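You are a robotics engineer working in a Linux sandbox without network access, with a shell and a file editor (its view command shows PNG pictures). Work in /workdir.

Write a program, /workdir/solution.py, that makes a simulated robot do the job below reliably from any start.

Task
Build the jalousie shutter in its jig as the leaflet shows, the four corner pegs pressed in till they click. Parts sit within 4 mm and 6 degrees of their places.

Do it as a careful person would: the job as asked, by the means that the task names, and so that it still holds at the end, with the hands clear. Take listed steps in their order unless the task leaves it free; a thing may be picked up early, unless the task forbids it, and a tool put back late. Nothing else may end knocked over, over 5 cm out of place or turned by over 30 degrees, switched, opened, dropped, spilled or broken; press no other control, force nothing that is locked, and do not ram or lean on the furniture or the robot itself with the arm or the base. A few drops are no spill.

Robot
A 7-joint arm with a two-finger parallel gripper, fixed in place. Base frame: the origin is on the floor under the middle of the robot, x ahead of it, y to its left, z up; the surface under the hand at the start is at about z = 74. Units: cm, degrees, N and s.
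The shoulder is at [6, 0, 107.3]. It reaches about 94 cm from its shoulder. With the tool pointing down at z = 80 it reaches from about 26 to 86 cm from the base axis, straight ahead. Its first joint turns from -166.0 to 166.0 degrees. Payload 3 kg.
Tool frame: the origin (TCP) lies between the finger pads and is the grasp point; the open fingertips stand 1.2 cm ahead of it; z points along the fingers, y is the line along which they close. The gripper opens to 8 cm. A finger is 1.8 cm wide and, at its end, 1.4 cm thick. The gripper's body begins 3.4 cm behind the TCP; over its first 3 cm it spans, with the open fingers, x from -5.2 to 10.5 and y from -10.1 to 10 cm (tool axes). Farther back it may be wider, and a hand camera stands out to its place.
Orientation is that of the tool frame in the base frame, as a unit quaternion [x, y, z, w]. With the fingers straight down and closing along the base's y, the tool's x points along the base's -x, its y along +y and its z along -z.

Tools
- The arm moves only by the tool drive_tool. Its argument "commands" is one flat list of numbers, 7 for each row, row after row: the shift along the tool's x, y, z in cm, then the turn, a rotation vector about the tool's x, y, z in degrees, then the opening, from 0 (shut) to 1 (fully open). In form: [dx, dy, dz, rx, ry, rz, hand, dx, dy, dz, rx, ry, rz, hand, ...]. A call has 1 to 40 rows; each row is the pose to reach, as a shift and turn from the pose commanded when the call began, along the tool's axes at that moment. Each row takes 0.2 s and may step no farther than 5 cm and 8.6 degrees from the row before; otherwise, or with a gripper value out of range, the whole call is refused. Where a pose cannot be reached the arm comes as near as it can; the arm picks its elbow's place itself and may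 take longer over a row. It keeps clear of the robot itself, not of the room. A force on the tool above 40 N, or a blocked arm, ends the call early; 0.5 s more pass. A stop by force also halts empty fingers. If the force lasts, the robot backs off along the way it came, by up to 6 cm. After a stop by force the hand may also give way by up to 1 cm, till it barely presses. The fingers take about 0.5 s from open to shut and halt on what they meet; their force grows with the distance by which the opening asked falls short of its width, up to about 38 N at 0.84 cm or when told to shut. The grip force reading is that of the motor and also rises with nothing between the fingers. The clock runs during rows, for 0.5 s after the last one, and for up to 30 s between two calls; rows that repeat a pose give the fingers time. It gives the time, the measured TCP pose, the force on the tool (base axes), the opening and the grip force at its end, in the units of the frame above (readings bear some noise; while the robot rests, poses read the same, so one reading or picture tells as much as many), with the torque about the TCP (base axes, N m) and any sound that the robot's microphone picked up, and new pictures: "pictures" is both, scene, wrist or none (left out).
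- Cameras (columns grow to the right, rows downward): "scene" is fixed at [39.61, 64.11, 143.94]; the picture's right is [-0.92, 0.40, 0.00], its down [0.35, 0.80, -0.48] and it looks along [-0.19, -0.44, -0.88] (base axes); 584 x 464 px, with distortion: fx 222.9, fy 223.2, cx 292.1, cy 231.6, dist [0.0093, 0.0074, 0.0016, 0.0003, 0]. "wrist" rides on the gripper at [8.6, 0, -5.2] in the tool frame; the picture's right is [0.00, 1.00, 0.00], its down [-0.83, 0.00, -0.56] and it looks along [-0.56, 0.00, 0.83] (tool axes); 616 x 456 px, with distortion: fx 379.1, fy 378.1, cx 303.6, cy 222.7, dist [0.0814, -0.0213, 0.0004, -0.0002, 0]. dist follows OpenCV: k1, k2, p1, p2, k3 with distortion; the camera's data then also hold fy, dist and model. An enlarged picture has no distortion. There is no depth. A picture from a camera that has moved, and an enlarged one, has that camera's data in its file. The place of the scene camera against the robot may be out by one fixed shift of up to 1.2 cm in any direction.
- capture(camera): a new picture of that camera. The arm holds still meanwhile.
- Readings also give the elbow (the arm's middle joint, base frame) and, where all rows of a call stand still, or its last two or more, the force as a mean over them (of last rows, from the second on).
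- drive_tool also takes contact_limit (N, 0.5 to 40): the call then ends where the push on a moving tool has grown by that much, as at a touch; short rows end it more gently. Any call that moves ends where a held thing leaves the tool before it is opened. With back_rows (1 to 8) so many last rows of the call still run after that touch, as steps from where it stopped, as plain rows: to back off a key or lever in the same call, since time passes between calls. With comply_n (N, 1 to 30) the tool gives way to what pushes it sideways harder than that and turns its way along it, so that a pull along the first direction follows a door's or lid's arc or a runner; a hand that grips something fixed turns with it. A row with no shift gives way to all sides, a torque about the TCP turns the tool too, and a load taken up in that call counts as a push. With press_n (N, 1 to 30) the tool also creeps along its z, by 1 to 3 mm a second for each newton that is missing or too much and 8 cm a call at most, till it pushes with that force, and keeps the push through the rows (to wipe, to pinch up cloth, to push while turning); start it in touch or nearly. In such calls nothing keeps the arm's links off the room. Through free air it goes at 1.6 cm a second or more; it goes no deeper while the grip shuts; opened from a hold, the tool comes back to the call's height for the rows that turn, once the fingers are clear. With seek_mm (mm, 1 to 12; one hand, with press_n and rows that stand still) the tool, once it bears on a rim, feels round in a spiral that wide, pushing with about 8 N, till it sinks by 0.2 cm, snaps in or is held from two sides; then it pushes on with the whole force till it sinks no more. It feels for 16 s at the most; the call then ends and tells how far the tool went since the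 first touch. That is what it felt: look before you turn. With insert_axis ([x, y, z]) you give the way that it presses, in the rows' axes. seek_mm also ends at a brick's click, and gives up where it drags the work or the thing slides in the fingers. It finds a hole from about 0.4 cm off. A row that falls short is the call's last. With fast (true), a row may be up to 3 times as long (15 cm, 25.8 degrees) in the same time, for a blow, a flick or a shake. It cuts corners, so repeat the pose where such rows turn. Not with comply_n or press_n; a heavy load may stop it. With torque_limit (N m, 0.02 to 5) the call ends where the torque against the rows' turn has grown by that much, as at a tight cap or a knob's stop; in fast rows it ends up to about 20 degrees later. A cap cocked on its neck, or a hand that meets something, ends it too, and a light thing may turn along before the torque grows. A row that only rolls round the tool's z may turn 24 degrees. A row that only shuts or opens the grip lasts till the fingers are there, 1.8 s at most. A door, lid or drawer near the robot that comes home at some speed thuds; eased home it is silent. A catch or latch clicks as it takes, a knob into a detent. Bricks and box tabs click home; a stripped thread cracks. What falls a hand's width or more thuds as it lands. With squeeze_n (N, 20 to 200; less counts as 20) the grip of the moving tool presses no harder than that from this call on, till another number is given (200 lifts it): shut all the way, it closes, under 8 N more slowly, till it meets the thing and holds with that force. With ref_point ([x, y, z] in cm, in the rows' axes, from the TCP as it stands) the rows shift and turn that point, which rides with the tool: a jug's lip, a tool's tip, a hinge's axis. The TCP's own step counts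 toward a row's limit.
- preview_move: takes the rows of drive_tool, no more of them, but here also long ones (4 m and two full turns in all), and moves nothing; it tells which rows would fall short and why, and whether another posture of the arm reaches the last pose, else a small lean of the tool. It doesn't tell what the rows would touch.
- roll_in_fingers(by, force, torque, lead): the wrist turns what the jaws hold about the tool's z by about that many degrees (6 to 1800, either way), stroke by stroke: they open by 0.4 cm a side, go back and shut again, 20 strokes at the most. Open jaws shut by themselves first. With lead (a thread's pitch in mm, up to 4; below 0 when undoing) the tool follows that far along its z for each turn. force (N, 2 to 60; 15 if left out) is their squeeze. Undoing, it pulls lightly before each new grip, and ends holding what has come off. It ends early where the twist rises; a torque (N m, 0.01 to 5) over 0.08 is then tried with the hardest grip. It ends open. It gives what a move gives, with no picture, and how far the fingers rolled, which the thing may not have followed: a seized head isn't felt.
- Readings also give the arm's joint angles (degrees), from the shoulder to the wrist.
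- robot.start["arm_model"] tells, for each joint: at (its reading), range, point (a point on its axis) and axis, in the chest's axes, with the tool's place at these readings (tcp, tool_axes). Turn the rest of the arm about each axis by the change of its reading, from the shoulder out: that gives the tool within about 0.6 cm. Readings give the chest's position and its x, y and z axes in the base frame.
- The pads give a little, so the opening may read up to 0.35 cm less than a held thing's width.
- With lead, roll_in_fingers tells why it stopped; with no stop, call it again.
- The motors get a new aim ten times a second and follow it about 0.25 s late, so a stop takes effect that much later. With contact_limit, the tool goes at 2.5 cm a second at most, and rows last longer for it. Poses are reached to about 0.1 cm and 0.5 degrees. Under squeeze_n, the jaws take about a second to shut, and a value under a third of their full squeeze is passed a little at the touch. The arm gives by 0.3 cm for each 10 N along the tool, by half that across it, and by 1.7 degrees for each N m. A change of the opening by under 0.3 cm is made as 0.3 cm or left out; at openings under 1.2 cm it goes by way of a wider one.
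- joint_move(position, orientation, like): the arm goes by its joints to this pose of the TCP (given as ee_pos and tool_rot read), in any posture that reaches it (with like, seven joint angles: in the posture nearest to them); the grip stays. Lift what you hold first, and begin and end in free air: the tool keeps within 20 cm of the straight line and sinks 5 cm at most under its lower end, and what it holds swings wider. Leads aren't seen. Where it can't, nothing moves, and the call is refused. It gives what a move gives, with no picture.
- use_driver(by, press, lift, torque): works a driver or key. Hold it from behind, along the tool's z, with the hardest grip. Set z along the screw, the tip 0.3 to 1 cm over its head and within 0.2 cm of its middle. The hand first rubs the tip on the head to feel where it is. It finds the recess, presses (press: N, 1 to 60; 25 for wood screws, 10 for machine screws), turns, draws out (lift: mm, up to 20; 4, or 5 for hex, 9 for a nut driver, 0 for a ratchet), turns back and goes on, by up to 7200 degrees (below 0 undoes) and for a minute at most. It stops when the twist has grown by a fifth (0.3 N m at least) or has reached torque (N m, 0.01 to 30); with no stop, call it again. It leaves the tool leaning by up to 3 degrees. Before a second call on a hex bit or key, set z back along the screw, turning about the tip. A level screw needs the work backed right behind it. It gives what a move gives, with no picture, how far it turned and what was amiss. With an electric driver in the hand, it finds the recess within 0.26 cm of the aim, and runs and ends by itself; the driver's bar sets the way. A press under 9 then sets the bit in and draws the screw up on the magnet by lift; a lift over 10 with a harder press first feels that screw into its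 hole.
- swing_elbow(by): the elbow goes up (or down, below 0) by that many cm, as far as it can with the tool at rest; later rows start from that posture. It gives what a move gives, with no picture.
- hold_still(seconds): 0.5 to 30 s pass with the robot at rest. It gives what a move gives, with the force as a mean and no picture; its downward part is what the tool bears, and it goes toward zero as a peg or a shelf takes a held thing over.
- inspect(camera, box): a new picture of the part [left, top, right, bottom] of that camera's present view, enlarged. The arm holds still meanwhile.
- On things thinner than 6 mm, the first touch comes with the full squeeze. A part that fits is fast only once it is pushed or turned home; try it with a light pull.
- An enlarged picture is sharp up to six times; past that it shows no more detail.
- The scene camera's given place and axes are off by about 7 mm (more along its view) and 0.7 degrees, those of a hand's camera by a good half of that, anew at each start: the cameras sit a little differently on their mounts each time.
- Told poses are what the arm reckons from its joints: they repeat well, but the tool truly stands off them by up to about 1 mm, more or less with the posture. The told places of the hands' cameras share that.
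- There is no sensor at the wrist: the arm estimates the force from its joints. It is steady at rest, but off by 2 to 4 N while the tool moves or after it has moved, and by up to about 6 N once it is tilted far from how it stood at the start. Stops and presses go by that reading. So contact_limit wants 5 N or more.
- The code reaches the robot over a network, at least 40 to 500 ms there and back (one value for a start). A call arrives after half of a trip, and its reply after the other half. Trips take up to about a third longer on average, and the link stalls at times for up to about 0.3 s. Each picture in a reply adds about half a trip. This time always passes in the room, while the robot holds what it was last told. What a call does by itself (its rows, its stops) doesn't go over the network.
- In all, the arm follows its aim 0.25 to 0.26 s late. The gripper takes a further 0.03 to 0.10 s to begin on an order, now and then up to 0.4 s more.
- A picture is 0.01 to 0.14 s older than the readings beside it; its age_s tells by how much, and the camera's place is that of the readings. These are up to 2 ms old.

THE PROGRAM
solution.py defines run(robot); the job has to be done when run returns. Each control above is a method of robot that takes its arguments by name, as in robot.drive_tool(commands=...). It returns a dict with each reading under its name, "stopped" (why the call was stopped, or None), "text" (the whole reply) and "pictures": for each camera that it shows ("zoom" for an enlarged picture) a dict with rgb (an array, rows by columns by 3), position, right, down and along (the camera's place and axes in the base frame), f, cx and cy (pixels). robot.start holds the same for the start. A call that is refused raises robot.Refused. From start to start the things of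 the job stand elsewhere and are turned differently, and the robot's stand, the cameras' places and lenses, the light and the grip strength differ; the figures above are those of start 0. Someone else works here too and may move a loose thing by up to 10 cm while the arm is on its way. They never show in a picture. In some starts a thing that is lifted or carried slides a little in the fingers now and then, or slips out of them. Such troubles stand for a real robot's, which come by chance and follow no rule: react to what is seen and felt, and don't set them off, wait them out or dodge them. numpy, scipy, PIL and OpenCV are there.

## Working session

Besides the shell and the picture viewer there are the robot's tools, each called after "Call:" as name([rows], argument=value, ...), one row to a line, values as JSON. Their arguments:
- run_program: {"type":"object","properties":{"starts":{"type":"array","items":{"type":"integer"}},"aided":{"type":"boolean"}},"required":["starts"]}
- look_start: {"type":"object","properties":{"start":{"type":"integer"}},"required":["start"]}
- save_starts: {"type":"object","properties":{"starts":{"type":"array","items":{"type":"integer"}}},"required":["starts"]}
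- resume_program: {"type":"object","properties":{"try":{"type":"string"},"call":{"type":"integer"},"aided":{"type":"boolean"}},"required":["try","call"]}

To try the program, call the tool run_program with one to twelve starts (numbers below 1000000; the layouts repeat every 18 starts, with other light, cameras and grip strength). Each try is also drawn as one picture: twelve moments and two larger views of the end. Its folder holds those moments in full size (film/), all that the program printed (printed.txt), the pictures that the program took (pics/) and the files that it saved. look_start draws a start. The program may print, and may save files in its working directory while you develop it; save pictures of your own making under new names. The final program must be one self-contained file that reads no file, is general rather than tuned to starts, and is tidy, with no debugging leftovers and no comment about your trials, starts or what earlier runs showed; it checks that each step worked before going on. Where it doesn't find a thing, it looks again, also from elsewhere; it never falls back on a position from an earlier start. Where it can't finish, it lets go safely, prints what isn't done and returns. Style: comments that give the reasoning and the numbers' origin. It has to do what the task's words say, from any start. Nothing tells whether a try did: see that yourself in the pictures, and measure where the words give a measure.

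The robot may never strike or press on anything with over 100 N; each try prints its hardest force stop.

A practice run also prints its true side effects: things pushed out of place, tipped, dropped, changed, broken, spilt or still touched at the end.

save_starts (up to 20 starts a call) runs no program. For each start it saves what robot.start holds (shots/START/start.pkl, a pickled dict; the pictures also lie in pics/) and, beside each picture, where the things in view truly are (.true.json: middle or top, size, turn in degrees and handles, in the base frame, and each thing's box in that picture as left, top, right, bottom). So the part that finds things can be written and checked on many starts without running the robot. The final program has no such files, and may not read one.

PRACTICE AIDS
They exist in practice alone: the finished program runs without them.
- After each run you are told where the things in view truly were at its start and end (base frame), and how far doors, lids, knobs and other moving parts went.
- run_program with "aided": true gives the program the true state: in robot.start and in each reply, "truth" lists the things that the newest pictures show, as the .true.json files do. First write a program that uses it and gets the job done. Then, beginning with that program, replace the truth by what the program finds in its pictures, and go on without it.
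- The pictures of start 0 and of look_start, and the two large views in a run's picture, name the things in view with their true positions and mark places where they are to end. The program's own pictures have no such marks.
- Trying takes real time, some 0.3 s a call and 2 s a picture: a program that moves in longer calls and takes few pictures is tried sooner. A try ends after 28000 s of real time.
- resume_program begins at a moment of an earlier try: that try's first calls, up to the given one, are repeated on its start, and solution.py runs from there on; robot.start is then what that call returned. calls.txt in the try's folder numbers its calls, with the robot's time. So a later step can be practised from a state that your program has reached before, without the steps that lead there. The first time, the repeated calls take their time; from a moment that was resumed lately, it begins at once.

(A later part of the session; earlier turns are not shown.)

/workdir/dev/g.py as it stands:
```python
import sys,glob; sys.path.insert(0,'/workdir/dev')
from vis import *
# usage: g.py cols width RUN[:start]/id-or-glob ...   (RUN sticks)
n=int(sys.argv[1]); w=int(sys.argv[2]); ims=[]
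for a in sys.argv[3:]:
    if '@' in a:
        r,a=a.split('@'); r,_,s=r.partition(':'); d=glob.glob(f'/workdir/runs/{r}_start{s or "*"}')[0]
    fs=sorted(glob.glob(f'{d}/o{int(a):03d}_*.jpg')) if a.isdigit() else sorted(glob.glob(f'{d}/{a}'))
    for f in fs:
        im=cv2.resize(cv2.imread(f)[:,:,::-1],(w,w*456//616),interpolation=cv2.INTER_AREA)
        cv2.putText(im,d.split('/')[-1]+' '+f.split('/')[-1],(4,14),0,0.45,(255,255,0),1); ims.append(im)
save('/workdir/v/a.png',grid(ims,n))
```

View /workdir/v/a.png

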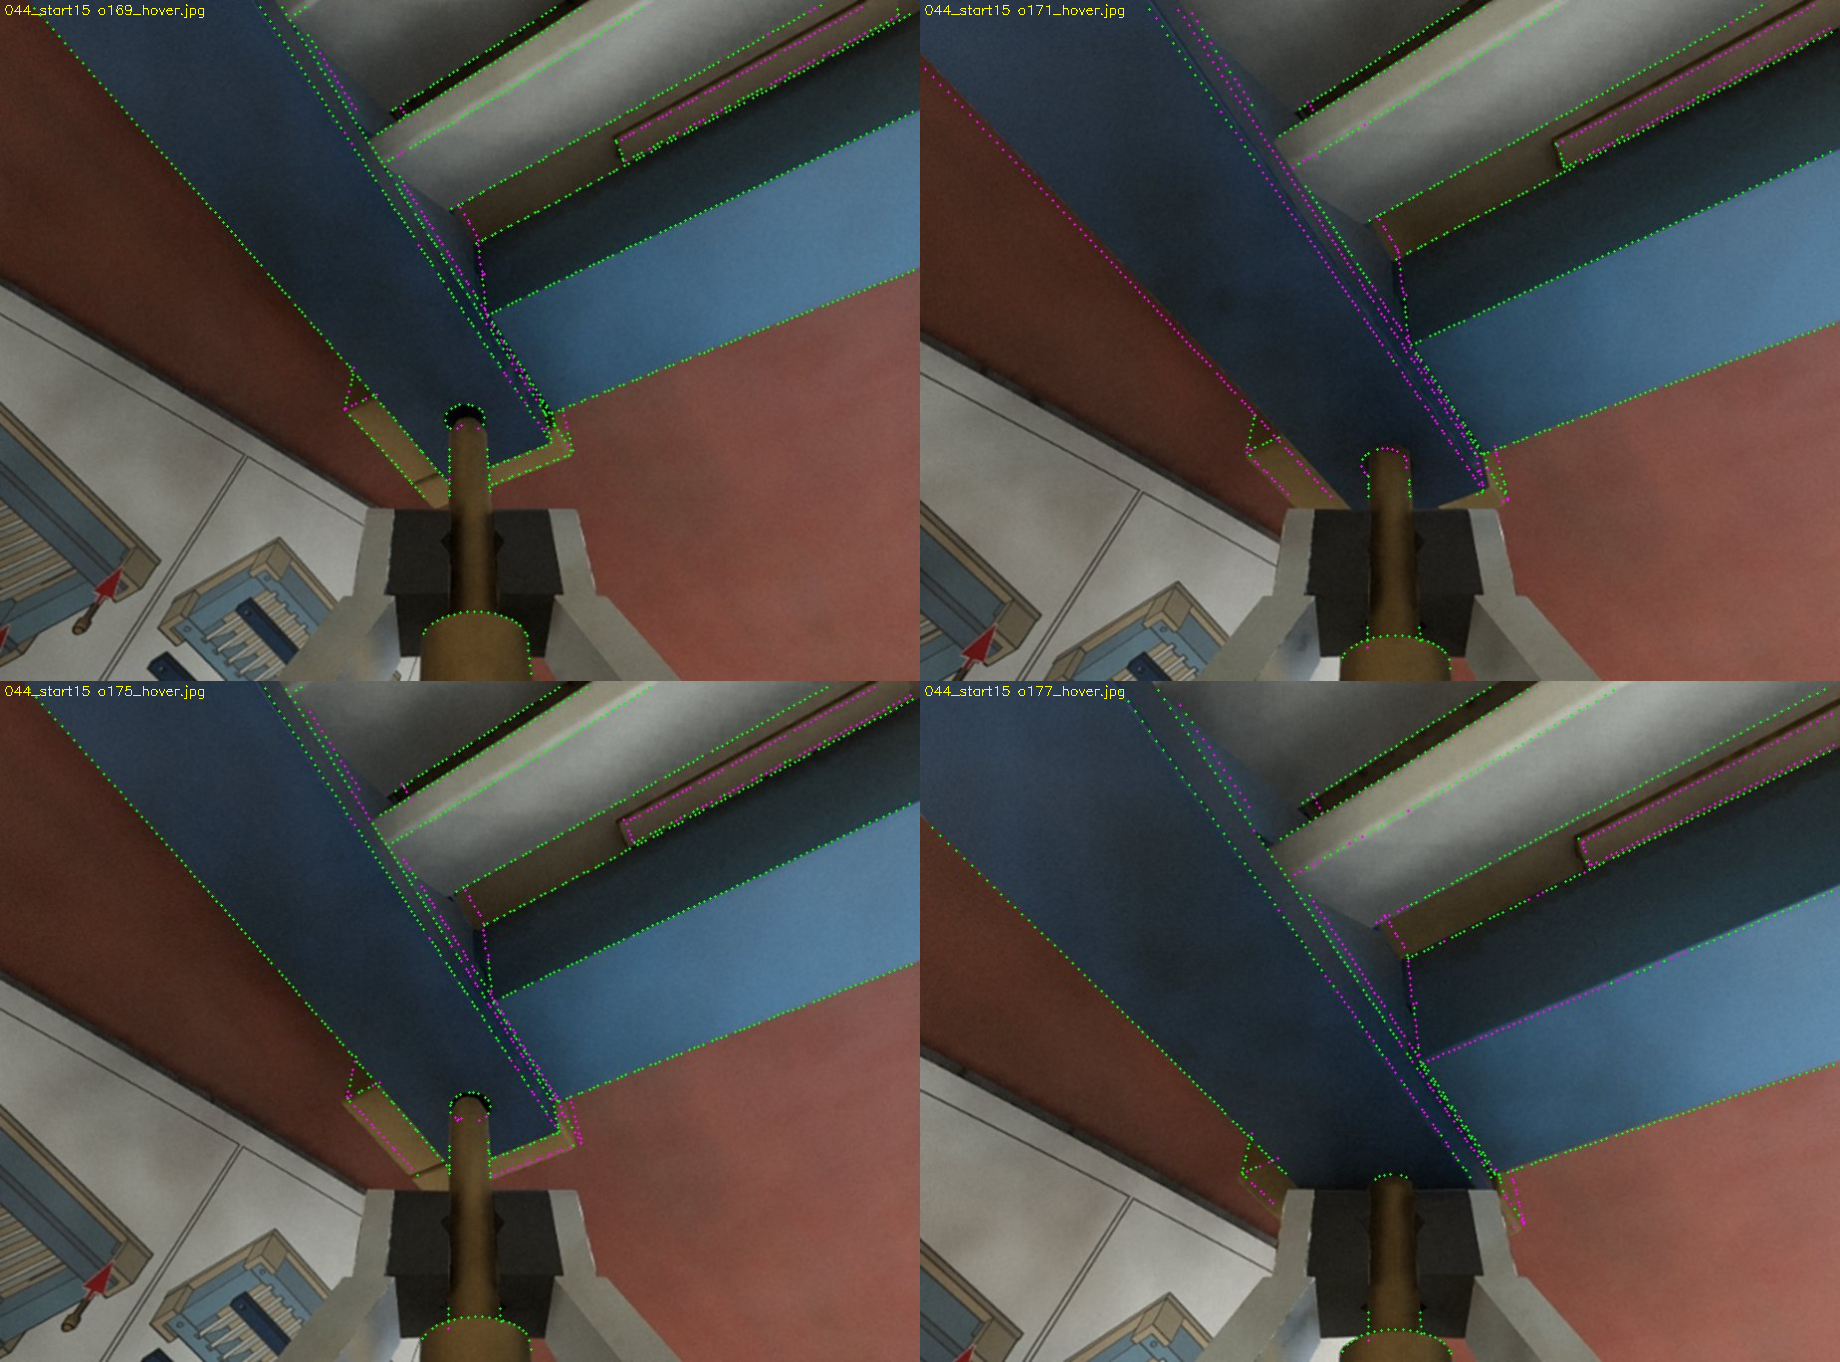

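```bash
cd /workdir && for s in 18 22; do echo "#### $s"; grep -E "^===|^plan|^down|^line up|^slid|^check|^register" runs/044_start$s/log.txt | sed 's/np.float64//g;s/array//' | cut -c1-150 | awk '/=== step 4/{exit} {print}'; done
```

```text
#### 18
=== step 0 rail 27.2 state 0
plan rail 2.3 grasp [-2.5  0.   1.1] lean (([ 0., -0.,  0.]), (-0.0)) [(3.4), 0.5]
register [-0.09  0.06 -0.01 -0.   -0.05  0.  ]
register [ 0.06 -0.01 -0.01  0.03  0.04  0.02]
line up [ 0.04  0.06 -0.    0.2   0.23 -0.2 ]
register [ 0.   -0.03  0.01  0.01  0.01 -0.01]
down True [ 0.05  0.03 -0.    0.05 -0.41  0.05] [-1.0, 0.8, -1.6] [-0.17, -0.31, -0.15]
check rail [ 0.08  0.05 -0.1   0.11  0.19 -0.02] 0.9
=== step 1 rail 75.8 state 1
plan rail 1.7 grasp [-2.5  0.   1.1] lean (([ 0., -0.,  0.]), (-0.0)) [(3.4), 0.5]
register [-0.06  0.05 -0.03  0.07  0.06 -0.06]
register [ 0.02 -0.01  0.    0.    0.01  0.01]
line up [-0.04  0.04 -0.02  0.11 -0.25 -0.16]
register [ 0.01 -0.01  0.    0.01  0.    0.  ]
down True [ 0.03  0.    0.    0.06 -0.39  0.2 ] [1.1, 2.1, 0.0] [-0.27, 0.27, 0.02]
check rail [ 0.04 -0.02 -0.05  0.05 -0.08  0.06] 0.96
=== step 2 stile 109.6 state 2
plan stile 4.6 grasp [0.  0.  1.1] lean (([ 0.,  0., -0.]), (180.0)) [(2.8), 0.25]
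slid [-0.   -0.01  0.1   0.01 -0.1   0.09] 0.92 0.92
slid [ 0.   -0.01  0.09  0.01  0.    0.09] 0.91 0.91
slid [ 0.   -0.01  0.09  0.01  0.    0.09] 0.91 0.91
register [-0.05 -0.07 -0.02 -0.06 -0.03 -0.05]
register [-0.02 -0.04  0.02  0.08 -0.    0.04]
line up [-0.01 -0.01  0.05  0.12  0.2  -0.1 ]
register [-0.06 -0.01  0.01  0.01 -0.05 -0.01]
down False [0.44 0.08 0.81 0.34 2.74 0.02] [-1.6, -0.6, -2.1] [-0.24, -0.2, -0.14]
register [ 0.  0. -0. -0.  0.  0.]
down False [ 0.37  0.1  -0.11  0.19 -0.33  0.01] [3.8, -5.6, 5.7] [-0.18, -0.21, 0.05]
register [-0. -0.  0. -0.  0. -0.]
down False [ 0.33  0.1  -0.1   0.23 -0.16 -0.05] [10.2, -9.0, 4.6] [-0.25, -0.27, 0.06]
check stile [-0.09  0.12 -0.04 -0.02 -0.   -0.04] 0.97
=== step 3 stile 157.9 state 3
plan stile 2.7 grasp [0.  0.  1.1] lean (([ 0.,  0., -0.]), (180.0)) [(2.8), 0.5]
register [-0.07 -0.08 -0.06  0.03 -0.11 -0.06]
register [-0.01 -0.    0.01  0.01 -0.03  0.01]
line up [-0.    0.03  0.    0.22  0.2  -0.06]
register [ 0.01 -0.    0.    0.01  0.02 -0.01]
down True [ 0.28  0.02  0.12  0.02  0.52 -0.02] [3.1, -3.9, 3.0] [-0.16, 0.22, 0.18]
check stile [-0.05  0.06  0.02  0.    0.03  0.08] 0.98
#### 22
=== step 0 rail 29.6 state 0
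plan rail 2.2 grasp [-2.5  0.   1.1] lean (([ 0., -0.,  0.]), (-0.0)) [(3.4), 0.5]
register [ 0.   -0.04  0.06 -0.12 -0.   -0.02]
register [ 0.01 -0.01 -0.01 -0.    0.   -0.01]
line up [-0.04 -0.    0.   -0.11  0.43 -0.21]
register [ 0.   -0.03 -0.01  0.01 -0.    0.  ]
down True [-0.03  0.03  0.03 -0.11 -0.88  0.11] [0.3, -0.1, -3.0] [-0.06, 0.06, 0.05]
check rail [-0.04  0.03 -0.06 -0.08  0.08  0.07] 0.98
=== step 1 rail 75.2 state 1
plan rail 1.9 grasp [-2.5  0.   1.1] lean (([ 0., -0.,  0.]), (-0.0)) [(3.4), 0.5]
register [-0.05  0.01  0.02 -0.04  0.03  0.07]
register [ 0.02 -0.01 -0.    0.01  0.01  0.  ]
line up [-0.04  0.02 -0.01 -0.07  0.07  0.26]
register [-0.01 -0.02 -0.02  0.01 -0.01  0.  ]
down True [-0.03  0.05 -0.03  0.06 -0.4   0.03] [2.1, -0.6, -1.9] [0.01, 0.32, 0.09]
check rail [-0.04  0.05 -0.06 -0.11  0.11  0.03] 0.99
=== step 2 stile 113.1 state 2
plan stile 2.8 grasp [0.  0.  1.1] lean (([ 0.,  0., -0.]), (180.0)) [(2.8), 0.5]
register [ 0.01 -0.01 -0.   -0.06  0.04 -0.  ]
register [ 0.   -0.02  0.01  0.04  0.02  0.01]
line up [ 0.06  0.01  0.   -0.1   0.22 -0.14]
register [-0.02 -0.    0.01  0.   -0.01 -0.01]
down True [-0.02 -0.08 -0.06  0.13 -0.12 -0.01] [2.6, -1.6, -2.0] [0.15, 0.34, 0.08]
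check stile [-0.05 -0.07 -0.05  0.03  0.21 -0.06] 0.99
=== step 3 stile 154.8 state 3
plan stile 2.8 grasp [0.  0.  1.1] lean (([ 0.,  0., -0.]), (180.0)) [(2.8), 0.5]
register [-0.03  0.   -0.01 -0.01  0.05  0.09]
register [ 0.   -0.02  0.01  0.03 -0.   -0.01]
line up [ 0.04 -0.05 -0.09  0.2  -0.08 -0.15]
register [-0.   -0.    0.    0.01 -0.01 -0.  ]
down False [-0.2  -0.35  2.91 -0.28 -3.42  0.38] [-1.1, -2.5, -0.1] [0.29, 0.17, 0.18]
register [0. 0. 0. 0. 0. 0.]
down False [-0.12  0.09  1.02  0.01 -3.36  0.  ] [-2.9, -0.6, 6.9] [-0.33, 0.17, 0.08]
slid [ 0.15  0.01  0.07 -0.02  9.04  0.07] 0.47 0.98
register [-0.  0.  0. -0. -0.  0.]
down False [-0.1   0.04  1.02  0.09 -3.49  0.14] [2.5, 2.2, 4.7] [0.03, 0.15, 0.06]
register [-0.02  0.02 -0.03 -0.05 -0.02 -0.01]
register [-0.   -0.01  0.01  0.02 -0.01 -0.01]
line up [-0.04 -0.01 -0.01 -0.08  0.25  0.07]
register [ 0.  0. -0. -0.  0.  0.]
down False [-0.15 -0.27  2.92 -0.21 -3.59 -0.1 ] [-1.0, -0.6, 1.3] [0.4, 0.03, -0.1]
slid [ 0.05 -0.01  0.53  0.01  3.05  0.01] 0.21 0.56
slid [-0.05 -0.    0.04 -0.01  6.67 -0.01] 0.56 0.99
register [-0.    0.01 -0.   -0.01 -0.    0.01]
down False [ 0.02  0.14  1.15  0.05 -4.09 -0.06] [-1.3, 0.9, 6.3] [-0.13, 0.04, -0.01]
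slid [ 0.02 -0.    0.26 -0.01  1.41 -0.02] 0.13 0.59
slid [-0.   -0.    0.04  0.    3.63 -0.02] 0.59 1.0
register [-0.  0.  0.  0. -0.  0.]
down False [-0.03  0.12  1.04 -0.   -3.58 -0.  ] [2.2, 3.6, 5.9] [-0.07, 0.11, 0.11]
register [ 0.02  0.03 -0.02  0.02  0.02 -0.01]
register [-0.   -0.    0.    0.02 -0.01 -0.01]
line up [ 0.05  0.06 -0.06  0.03 -0.04 -0.06]
register [-0.01 -0.01  0.01  0.02 -0.02 -0.  ]
down True [-0.07  0.06  0.04  0.06 -0.09 -0.  ] [-0.6, 3.9, 1.6] [-0.17, 0.11, -0.02]
check stile [ 0.02  0.   -0.02  0.   -0.11  0.01] 0.97
```

```bash
cd /workdir && awk '/=== step 3/,/=== step 4/' runs/044_start22/log.txt | grep -E "  t=|\[ o|down|tight" | cut -c1-260 | sed -n 8,40p; awk '/=== step 2/,/=== step 3/' runs/044_start18/log.txt | grep -E "  t=|\[ o|down|tight" | cut -c1-260 | sed -n 10,40p; grep -h "^down" runs/0{21,23,43,44}_start*/log.txt | grep -c True;  grep -H "^down False" runs/0{21,23,43}_start*/log.txt
```

```text
  [ o033_held ]
  t=176.1 [70.69 -2.04 84.62] miss [-0.02  0.06 -0.14 -0.05  0.37 -0.13] F [1.7, 1.8, -1.3] op 2.79 37.7 j [  5  34  -8 105   7  41 -96] {'pictures': 'wrist'}  
tight [ 0.   -0.    0.01  0.01 -0.01  0.06] 1.0
  [ o034_held ]
  [ o035_hover ]
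  t=180.4 [76.12  9.74 82.35] miss [ 0.01 -0.08 -0.04 -0.19  0.24 -0.09] F [0.7, -0.4, -0.9] op 2.79 38.0 j [ 17  46 -10  87   3  47 -82] {'pictures': 'wrist'}  
tight [ 0.   -0.    0.    0.01 -0.06  0.07] 1.0
  [ o036_held ]
  [ o037_hover ]
  t=184.0 [76.24 10.24 80.93] miss [ 0.22 -0.39  2.95  0.19 -0.55  0.5 ] F [-1.1, -2.5, -0.1] op 2.79 38.5 j [ 14  48  -6  86   6  46 -85] {'contact_limit': 20, 'pictures': 'wrist'} stopped in row 14: the force on the tool changed by as much as was asked; the 
tight [-0.   -0.    0.05  0.01 -2.7   0.04] 0.99
  [ o038_held ]
  [ o039_hover ]
down False [-0.2  -0.35  2.91 -0.28 -3.42  0.38] [-1.1, -2.5, -0.1] [0.29, 0.17, 0.18]
  t=188.9 [76.69 10.12 79.03] miss [ 0.09  0.09 -1.88 -0.06 -0.52 -0.02] F [-2.9, -0.6, 6.9] op 2.79 37.6 j [ 11  50  -4  85   8  45 -87] {'press_n': 8, 'insert_axis': [-0.010866160484138384, -0.0038923970211248507, 0.9999333856821477], 'pictures': 'wrist'}  
tight [-0.01 -0.01  0.07  0.01 -5.4   0.09] 0.98
  [ o040_held ]
  [ o041_hover ]
down False [-0.12  0.09  1.02  0.01 -3.36  0.  ] [-2.9, -0.6, 6.9] [-0.33, 0.17, 0.08]
  t=193.8 [76.65 10.07 79.02] miss [ 0.17  0.05 -0.01 -0.13  0.26  0.2 ] F [2.5, 2.2, 4.7] op 2.79 37.8 j [  8  50  -2  86  10  44 -90] {'press_n': 8, 'insert_axis': [0.03681253099731993, 0.00091441629925052, 0.9993217707047132], 'pictures': 'wrist'}  
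tight [-0.04 -0.01  0.29 -0.02 -5.82 -0.12] 0.47
  [ o042_held ]
  [ o043_hover ]
down False [-0.1   0.04  1.02  0.09 -3.49  0.14] [2.5, 2.2, 4.7] [0.03, 0.15, 0.06]
  t=196.5 [76.57  9.87 83.44] miss [-0.16 -0.06 -0.35  0.08  0.15 -0.09] F [1.4, 1.0, -2.7] op 2.79 37.7 j [  8  45  -2  87   9  47 -89] {'pictures': 'wrist'}  
tight [ 0.    0.   -0.02  0.01 -0.15 -0.02] 0.97
  [ o044_held ]
  [ o045_hover ]
  t=198.8 [76.12  9.67 82.35] miss [ 0.08 -0.06  0.01  0.07  0.48  0.07] F [0.1, 1.6, -0.1] op 2.79 38.0 j [  9  46  -2  88   8  46 -89] {'pictures': 'wrist'}  
tight [ 0.    0.   -0.01  0.01 -0.12 -0.02] 0.98
  [ o046_held ]
  [ o047_hover ]
  t=202.4 [76.27 10.05 80.85] miss [ 0.63 -0.33  2.89  0.13 -0.55 -0.09] F [-1.0, -0.6, 1.3] op 2.79 38.2 j [  6  48   1  87  11  45 -91] {'contact_limit': 20, 'pictures': 'wrist'} stopped in row 14: the force on the tool changed by as much as was asked; the c
  t=132.2 [47.78 45.04 84.61] miss [-0.02  0.07  0.04 -0.01 -0.08  0.17] F [-0.5, 2.3, -2.0] op 2.79 41.1 j [ 52  30  -5 113   4  38 -90] {'pictures': 'wrist'}  
tight [-0.    0.01  0.09 -0.    0.01  0.07] 0.91
  [ o025_held ]
  [ o026_hover ]
  t=136.4 [35.28 49.37 82.33] miss [ 0.09 -0.06  0.08 -0.07  0.13 -0.13] F [0.3, 0.6, -1.7] op 2.79 41.0 j [ 67  28  -7 121  -3  33 -72] {'pictures': 'wrist'}  
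tight [ 0.    0.    0.1  -0.01  0.19  0.04] 0.95
  [ o027_held ]
  [ o028_hover ]
  t=142.0 [35.14 48.99 78.79] miss [-0.38  0.01  0.92 -0.19 -0.   -0.  ] F [-1.6, -0.6, -2.1] op 2.79 40.6 j [ 63  31  -3 122   3  27 -78] {'contact_limit': 20, 'pictures': 'wrist'} stopped in row 24: the force on the tool changed by as much as was asked; the 
tight [ 0.   -0.    0.05 -0.    3.05 -0.02] 0.95
  [ o029_held ]
  [ o030_hover ]
down False [0.44 0.08 0.81 0.34 2.74 0.02] [-1.6, -0.6, -2.1] [-0.24, -0.2, -0.14]
  t=146.7 [35.09 49.09 77.87] miss [-0.28  0.09 -0.94 -0.13 -0.16  0.01] F [3.8, -5.6, 5.7] op 2.79 40.9 j [ 66  33  -6 121   0  27 -74] {'press_n': 8, 'insert_axis': [-0.004117148742865995, 0.004503049946906993, 0.9999813856404556], 'pictures': 'wrist'}  
tight [ 0.    0.    0.07 -0.    3.02 -0.03] 0.97
  [ o031_held ]
  [ o032_hover ]
down False [ 0.37  0.1  -0.11  0.19 -0.33  0.01] [3.8, -5.6, 5.7] [-0.18, -0.21, 0.05]
  t=151.4 [35.08 49.09 77.85] miss [-0.32  0.08 -0.02 -0.07  0.53 -0.14] F [10.2, -9.0, 4.6] op 2.79 40.7 j [ 65  33  -5 121   0  27 -74] {'press_n': 8, 'insert_axis': [-0.057073705373838275, 0.002086867129258804, 0.9983677865098042], 'pictures': 'wrist'}  
tight [ 0.    0.    0.09 -0.    2.49  0.04] 0.98
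  [ o033_held ]
  [ o034_hover ]
down False [ 0.33  0.1  -0.1   0.23 -0.16 -0.05] [10.2, -9.0, 4.6] [-0.25, -0.27, 0.06]
  t=153.6 [35.08 49.1  77.86] miss [ 0.02 -0.    0.01 -0.01  0.13 -0.01] F [0.3, 2.1, -1.3] op 3.77 0.0 j [ 64  33  -4 121   0  27 -74] {}  
  t=154.9 [34.55 49.47 80.56] miss [ 0.66 -0.11 -0.26  0.05 -0.06 -0.  ] F [0.9, -0.9, -0.1] op 3.77 0.1 j [ 65  29  -4 122   0  30 -74] {}  
  t=157.9 [ 35.34  48.99 104.89] miss [-0.06  0.07  0.05  0.37 -0.03  0.12] F [-0.9, 1.2, -1.9] op 7.96 0.0 j [ 73  10  -7 108 -23  72 -60] {'pictures': 'wrist'}  
  [ o035_check ]
136
runs/043_start12/log.txt:down False [ 0.16  0.03  1.   -0.05  3.3   0.09] [1.3, -1.6, 1.3] [-0.21, 0.11, 0.07]
runs/043_start12/log.txt:down False [ 0.12  0.07 -0.04  0.05 -0.15 -0.06] [-1.4, -4.2, 7.0] [-0.04, -0.16, -0.02]
```

```bash
cd /workdir && grep -B7 -A9 "MISHAP t 649.8\|MISHAP t 700.4" runs/044_start17/log.txt | cut -c1-170 | sed 's/np.float64//g;s/array//'; echo ....; grep -B12 -A14 "MISHAP t 579.0" runs/044_start15/log.txt | cut -c1-200| sed 's/np.float64//g;s/array//'; python3 dev/g.py 2 800 044:17@o162_close.jpg 044:17@o174_close.jpg 044:15@o144_close.jpg 044:15@o145*.jpg
```

```text
  [ o161_peg ]
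=== step 16 peg 645.3 state 18
plan peg 0.2 grasp [0.  0.  0.8] lean (([-0., -0.,  0.]), (-15.000000000000002)) [0.8, 0.8]
  t=649.8 [27.18 42.98 82.18] miss [ 0.08 -0.01  0.11 -0.07 -0.09 -0.02] F [0.2, -0.4, 0.6] op 2.38 0.1 j [ 48  17  14 141 -11  23 -35] {'pictures': 'wrist'}  
track block [0.   0.03 0.01 0.   0.   0.17] 0.73
track peg [ 0.02 -0.02 -0.01 -0.    0.   -0.02] 0.51
  [ o162_close ]
MISHAP t 649.8 pic 162 at [ -1.13 -18.38   7.19 -28.49]
  t=653.9 [ 27.16  40.13 110.03] miss [ 0.04 -0.02 -0.01 -0.22 -0.01  0.36] F [-0.2, 0.7, 1.5] op 7.96 0.0 j [ 43  -2  16 114   6  92  13] {'pictures': 'wrist'}  
search block [(0.68, [0.8, -18.9, -1.0, 166.7]), (0.66, [0.8, -18.9, -1.0, -13.3])]
  [ o163_survey ]
=== step 16 peg 653.9 state 19
  t=656.4 [ 31.48  45.53 110.07] miss [ 0.    0.1   0.02 -0.01  0.02 -0.07] F [-1.0, 0.4, 1.9] op 7.96 0.0 j [44 10 16 99  4 95 15] {'pictures': 'wrist'}  
search block [(0.88, [0.8, -18.9, -1.0, 166.7]), (0.8, [0.8, -18.9, -1.0, -13.3]), ((0.63), [4.7, -19.8, -1.0, -13.3])]
  [ o164_survey ]
plan peg 0.2 grasp [0.  0.  0.8] lean (([-0., -0.,  0.]), (-15.000000000000002)) [0.8, 0.8]
  t=661.7 [27.19 43.11 81.99] miss [ 0.13  0.06 -0.03 -0.25  0.04 -0.19] F [-0.1, -0.1, 0.7] op 2.35 0.0 j [ 49  18  13 141 -11  22 -35] {'pictures': 'wrist'}  
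--
  [ o173_peg ]
=== step 17 peg 696.0 state 20
plan peg 0.1 grasp [0.  0.  0.8] lean (([-0., -0.,  0.]), (-30.00000000000003)) [0.8, 0.8]
  t=700.4 [29.29 39.46 82.06] miss [-0.03  0.02 -0.02 -0.33 -0.    0.24] F [-0.3, 0.3, 0.8] op 2.38 0.0 j [ 45  15  13 145 -10  20 -25] {'pictures': 'wrist'}  
track block [ 0.    0.01 -0.03  0.   -0.    0.13] 0.82
track peg [ 0.08 -0.05 -0.03 -0.   -0.   -0.02] 0.41
  [ o174_close ]
MISHAP t 700.4 pic 174 at [  2.85 -19.38   7.07 -43.05]
  t=704.1 [ 27.13  40.05 110.01] miss [-0.01  0.04 -0.05 -0.03  0.03  0.03] F [0.1, 0.5, 1.1] op 8.0 0.1 j [ 42  -2  18 114   6  92  13] {'pictures': 'wrist'}  
search block [(0.71, [0.8, -18.9, -1.0, 166.8]), (0.53, [0.8, -18.9, -1.0, -13.2])]
  [ o175_survey ]
=== step 17 peg 704.1 state 21
plan peg 0.1 grasp [0.  0.  0.8] lean (([-0., -0.,  0.]), (-30.00000000000003)) [0.8, 0.8]
  t=709.1 [29.24 39.67 82.02] miss [ 0.1   0.03  0.01  0.   -0.   -0.13] F [-0.9, 1.4, 0.8] op 2.37 0.0 j [ 46  15  12 145  -9  21 -26] {'pictures': 'wrist'}  
track block [-0.09 -0.02  0.04  0.   -0.    0.09] 0.9
track peg [ 0.04 -0.03 -0.02 -0.   -0.   -0.01] 0.8
  [ o176_close ]
....
slat check [-0.   -0.    0.09  1.42  0.31  0.02] 0.97
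  [ o143_slat ]
=== step 13 cover strip 563.4 state 15
plan cover strip 3.1 grasp [-9.    0.    0.85] lean (([ 0., -0.,  0.]), (-0.0)) [(2.8), 0.5]
  t=569.0 [ 9.1  74.5  81.96] miss [ 0.02 -0.05  0.03  0.21  0.08  0.09] F [-0.3, -1.3, 0.1] op 3.78 0.0 j [ 69  57  26  73 -27  55  58] {'pictures': 'wrist'}  
track cover strip [ 0.04 -0.04  0.02  0.   -0.   -0.05] 1.0
  [ o144_close ]
  t=570.9 [ 9.17 74.48 81.4 ] miss [ 0.02 -0.02  0.05  0.07  0.15  0.14] F [0.4, 0.0, 1.2] op 3.78 0.0 j [ 69  58  26  73 -27  55  58] {}  
  t=574.7 [ 9.17 74.5  76.23] miss [ 0.03 -0.03  1.    0.11  0.04  0.14] F [-0.5, 0.2, 0.0] op 3.78 0.2 j [ 71  63  24  71 -28  52  58] {'contact_limit': 6.0} stopped in row 15: the force on the tool 
  t=575.9 [ 9.14 74.54 76.23] miss [ 0.04 -0.08  1.    0.11  0.04  0.14] F [-0.1, 0.8, 0.7] op 3.78 0.1 j [ 71  63  24  70 -28  52  58] {'contact_limit': 6.0} stopped in row 3: the force on the tool c
  t=576.9 [ 9.15 74.54 76.24] miss [ 0.01  0.01  0.01 -0.    0.   -0.  ] F [0.0, 1.1, 0.5] op 3.78 0.1 j [ 71  63  24  70 -28  52  58] {}  
  t=579.0 [ 9.17 74.49 82.96] miss [-0.01  0.04  0.   -0.04  0.11  0.  ] F [0.4, 0.5, -1.6] op 3.78 0.3 j [ 70  56  26  74 -26  56  57] {}  
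MISHAP t 579.0 pic 144 at [-36.24  -8.92   8.09 -92.22]
  t=582.0 [  6.23  71.11 107.26] miss [-0.   -0.05 -0.03 -0.28  0.2  -0.34] F [-0.2, -0.8, -1.0] op 8.0 0.1 j [ 67  38  33  69 -16  82  53] {'pictures': 'wrist'}  
  t=584.0 [  6.17  71.04 107.3 ] miss [-0.06 -0.    0.04  0.45  5.13  0.13] F [-1.1, 0.2, -0.4] op 8.0 0.1 j [88 30  2 76 -1 74 46] {'swing': 1}  
track cover strip [ 0.   -0.03 -0.   -0.   -0.   -0.04] 1.0
search cover strip [(1.0, [-37.5, -8.8, -0.5, 89.5]), (1.0, [2.2, 11.9, -0.5, -179.8]), (0.98, [-44.4, -4.8, -0.5, 80.6]), (0.56, [-44.6, -6.1, -0.5, 80.6])]
  [ o145_survey ]
=== step 13 cover strip 584.0 state 16
plan cover strip 3.2 grasp [-9.    0.    0.85] lean (([ 0., -0.,  0.]), (-0.0)) [(2.8), 0.5]
  t=588.6 [ 2.01 69.22 81.91] miss [ 0.07  0.02 -0.02 -0.06 -0.15  0.07] F [-0.1, -1.6, 0.3] op 3.74 0.0 j [92 44  2 92 -2 44 50] {'pictures': 'wrist'}  
track cover strip [ 0.02  0.04  0.02  0.   -0.    0.04] 1.0
  [ o146_close ]
  t=590.4 [ 1.92 69.22 81.34] miss [-0.01 -0.01 -0.01  0.02  0.25 -0.08] F [-0.2, 0.8, -0.6] op 3.74 0.1 j [92 44  2 92 -2 43 50] {}  
  t=594.5 [ 1.98 69.25 75.25] miss [ 0.06  0.02  0.01  0.02  0.25 -0.08] F [-0.3, -1.0, 1.2] op 3.74 0.2 j [92 52  2 89 -3 39 51] {'contact_limit': 6.0}  
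  t=595.8 [ 1.98 69.25 75.25] miss [ 0.04  0.01  0.    0.01  0.18 -0.05] F [-0.7, -0.9, 1.4] op 2.74 21.2 j [92 52  2 89 -3 39 51] {}  
  t=598.7 [ 1.96 69.25 84.83] miss [ 0.01 -0.01  0.03  0.05  0.02 -0.04] F [-0.4, -1.9, -1.3] op 2.74 21.1 j [91 41  3 92 -3 47 50] {'pictures': 'wrist'}  
```

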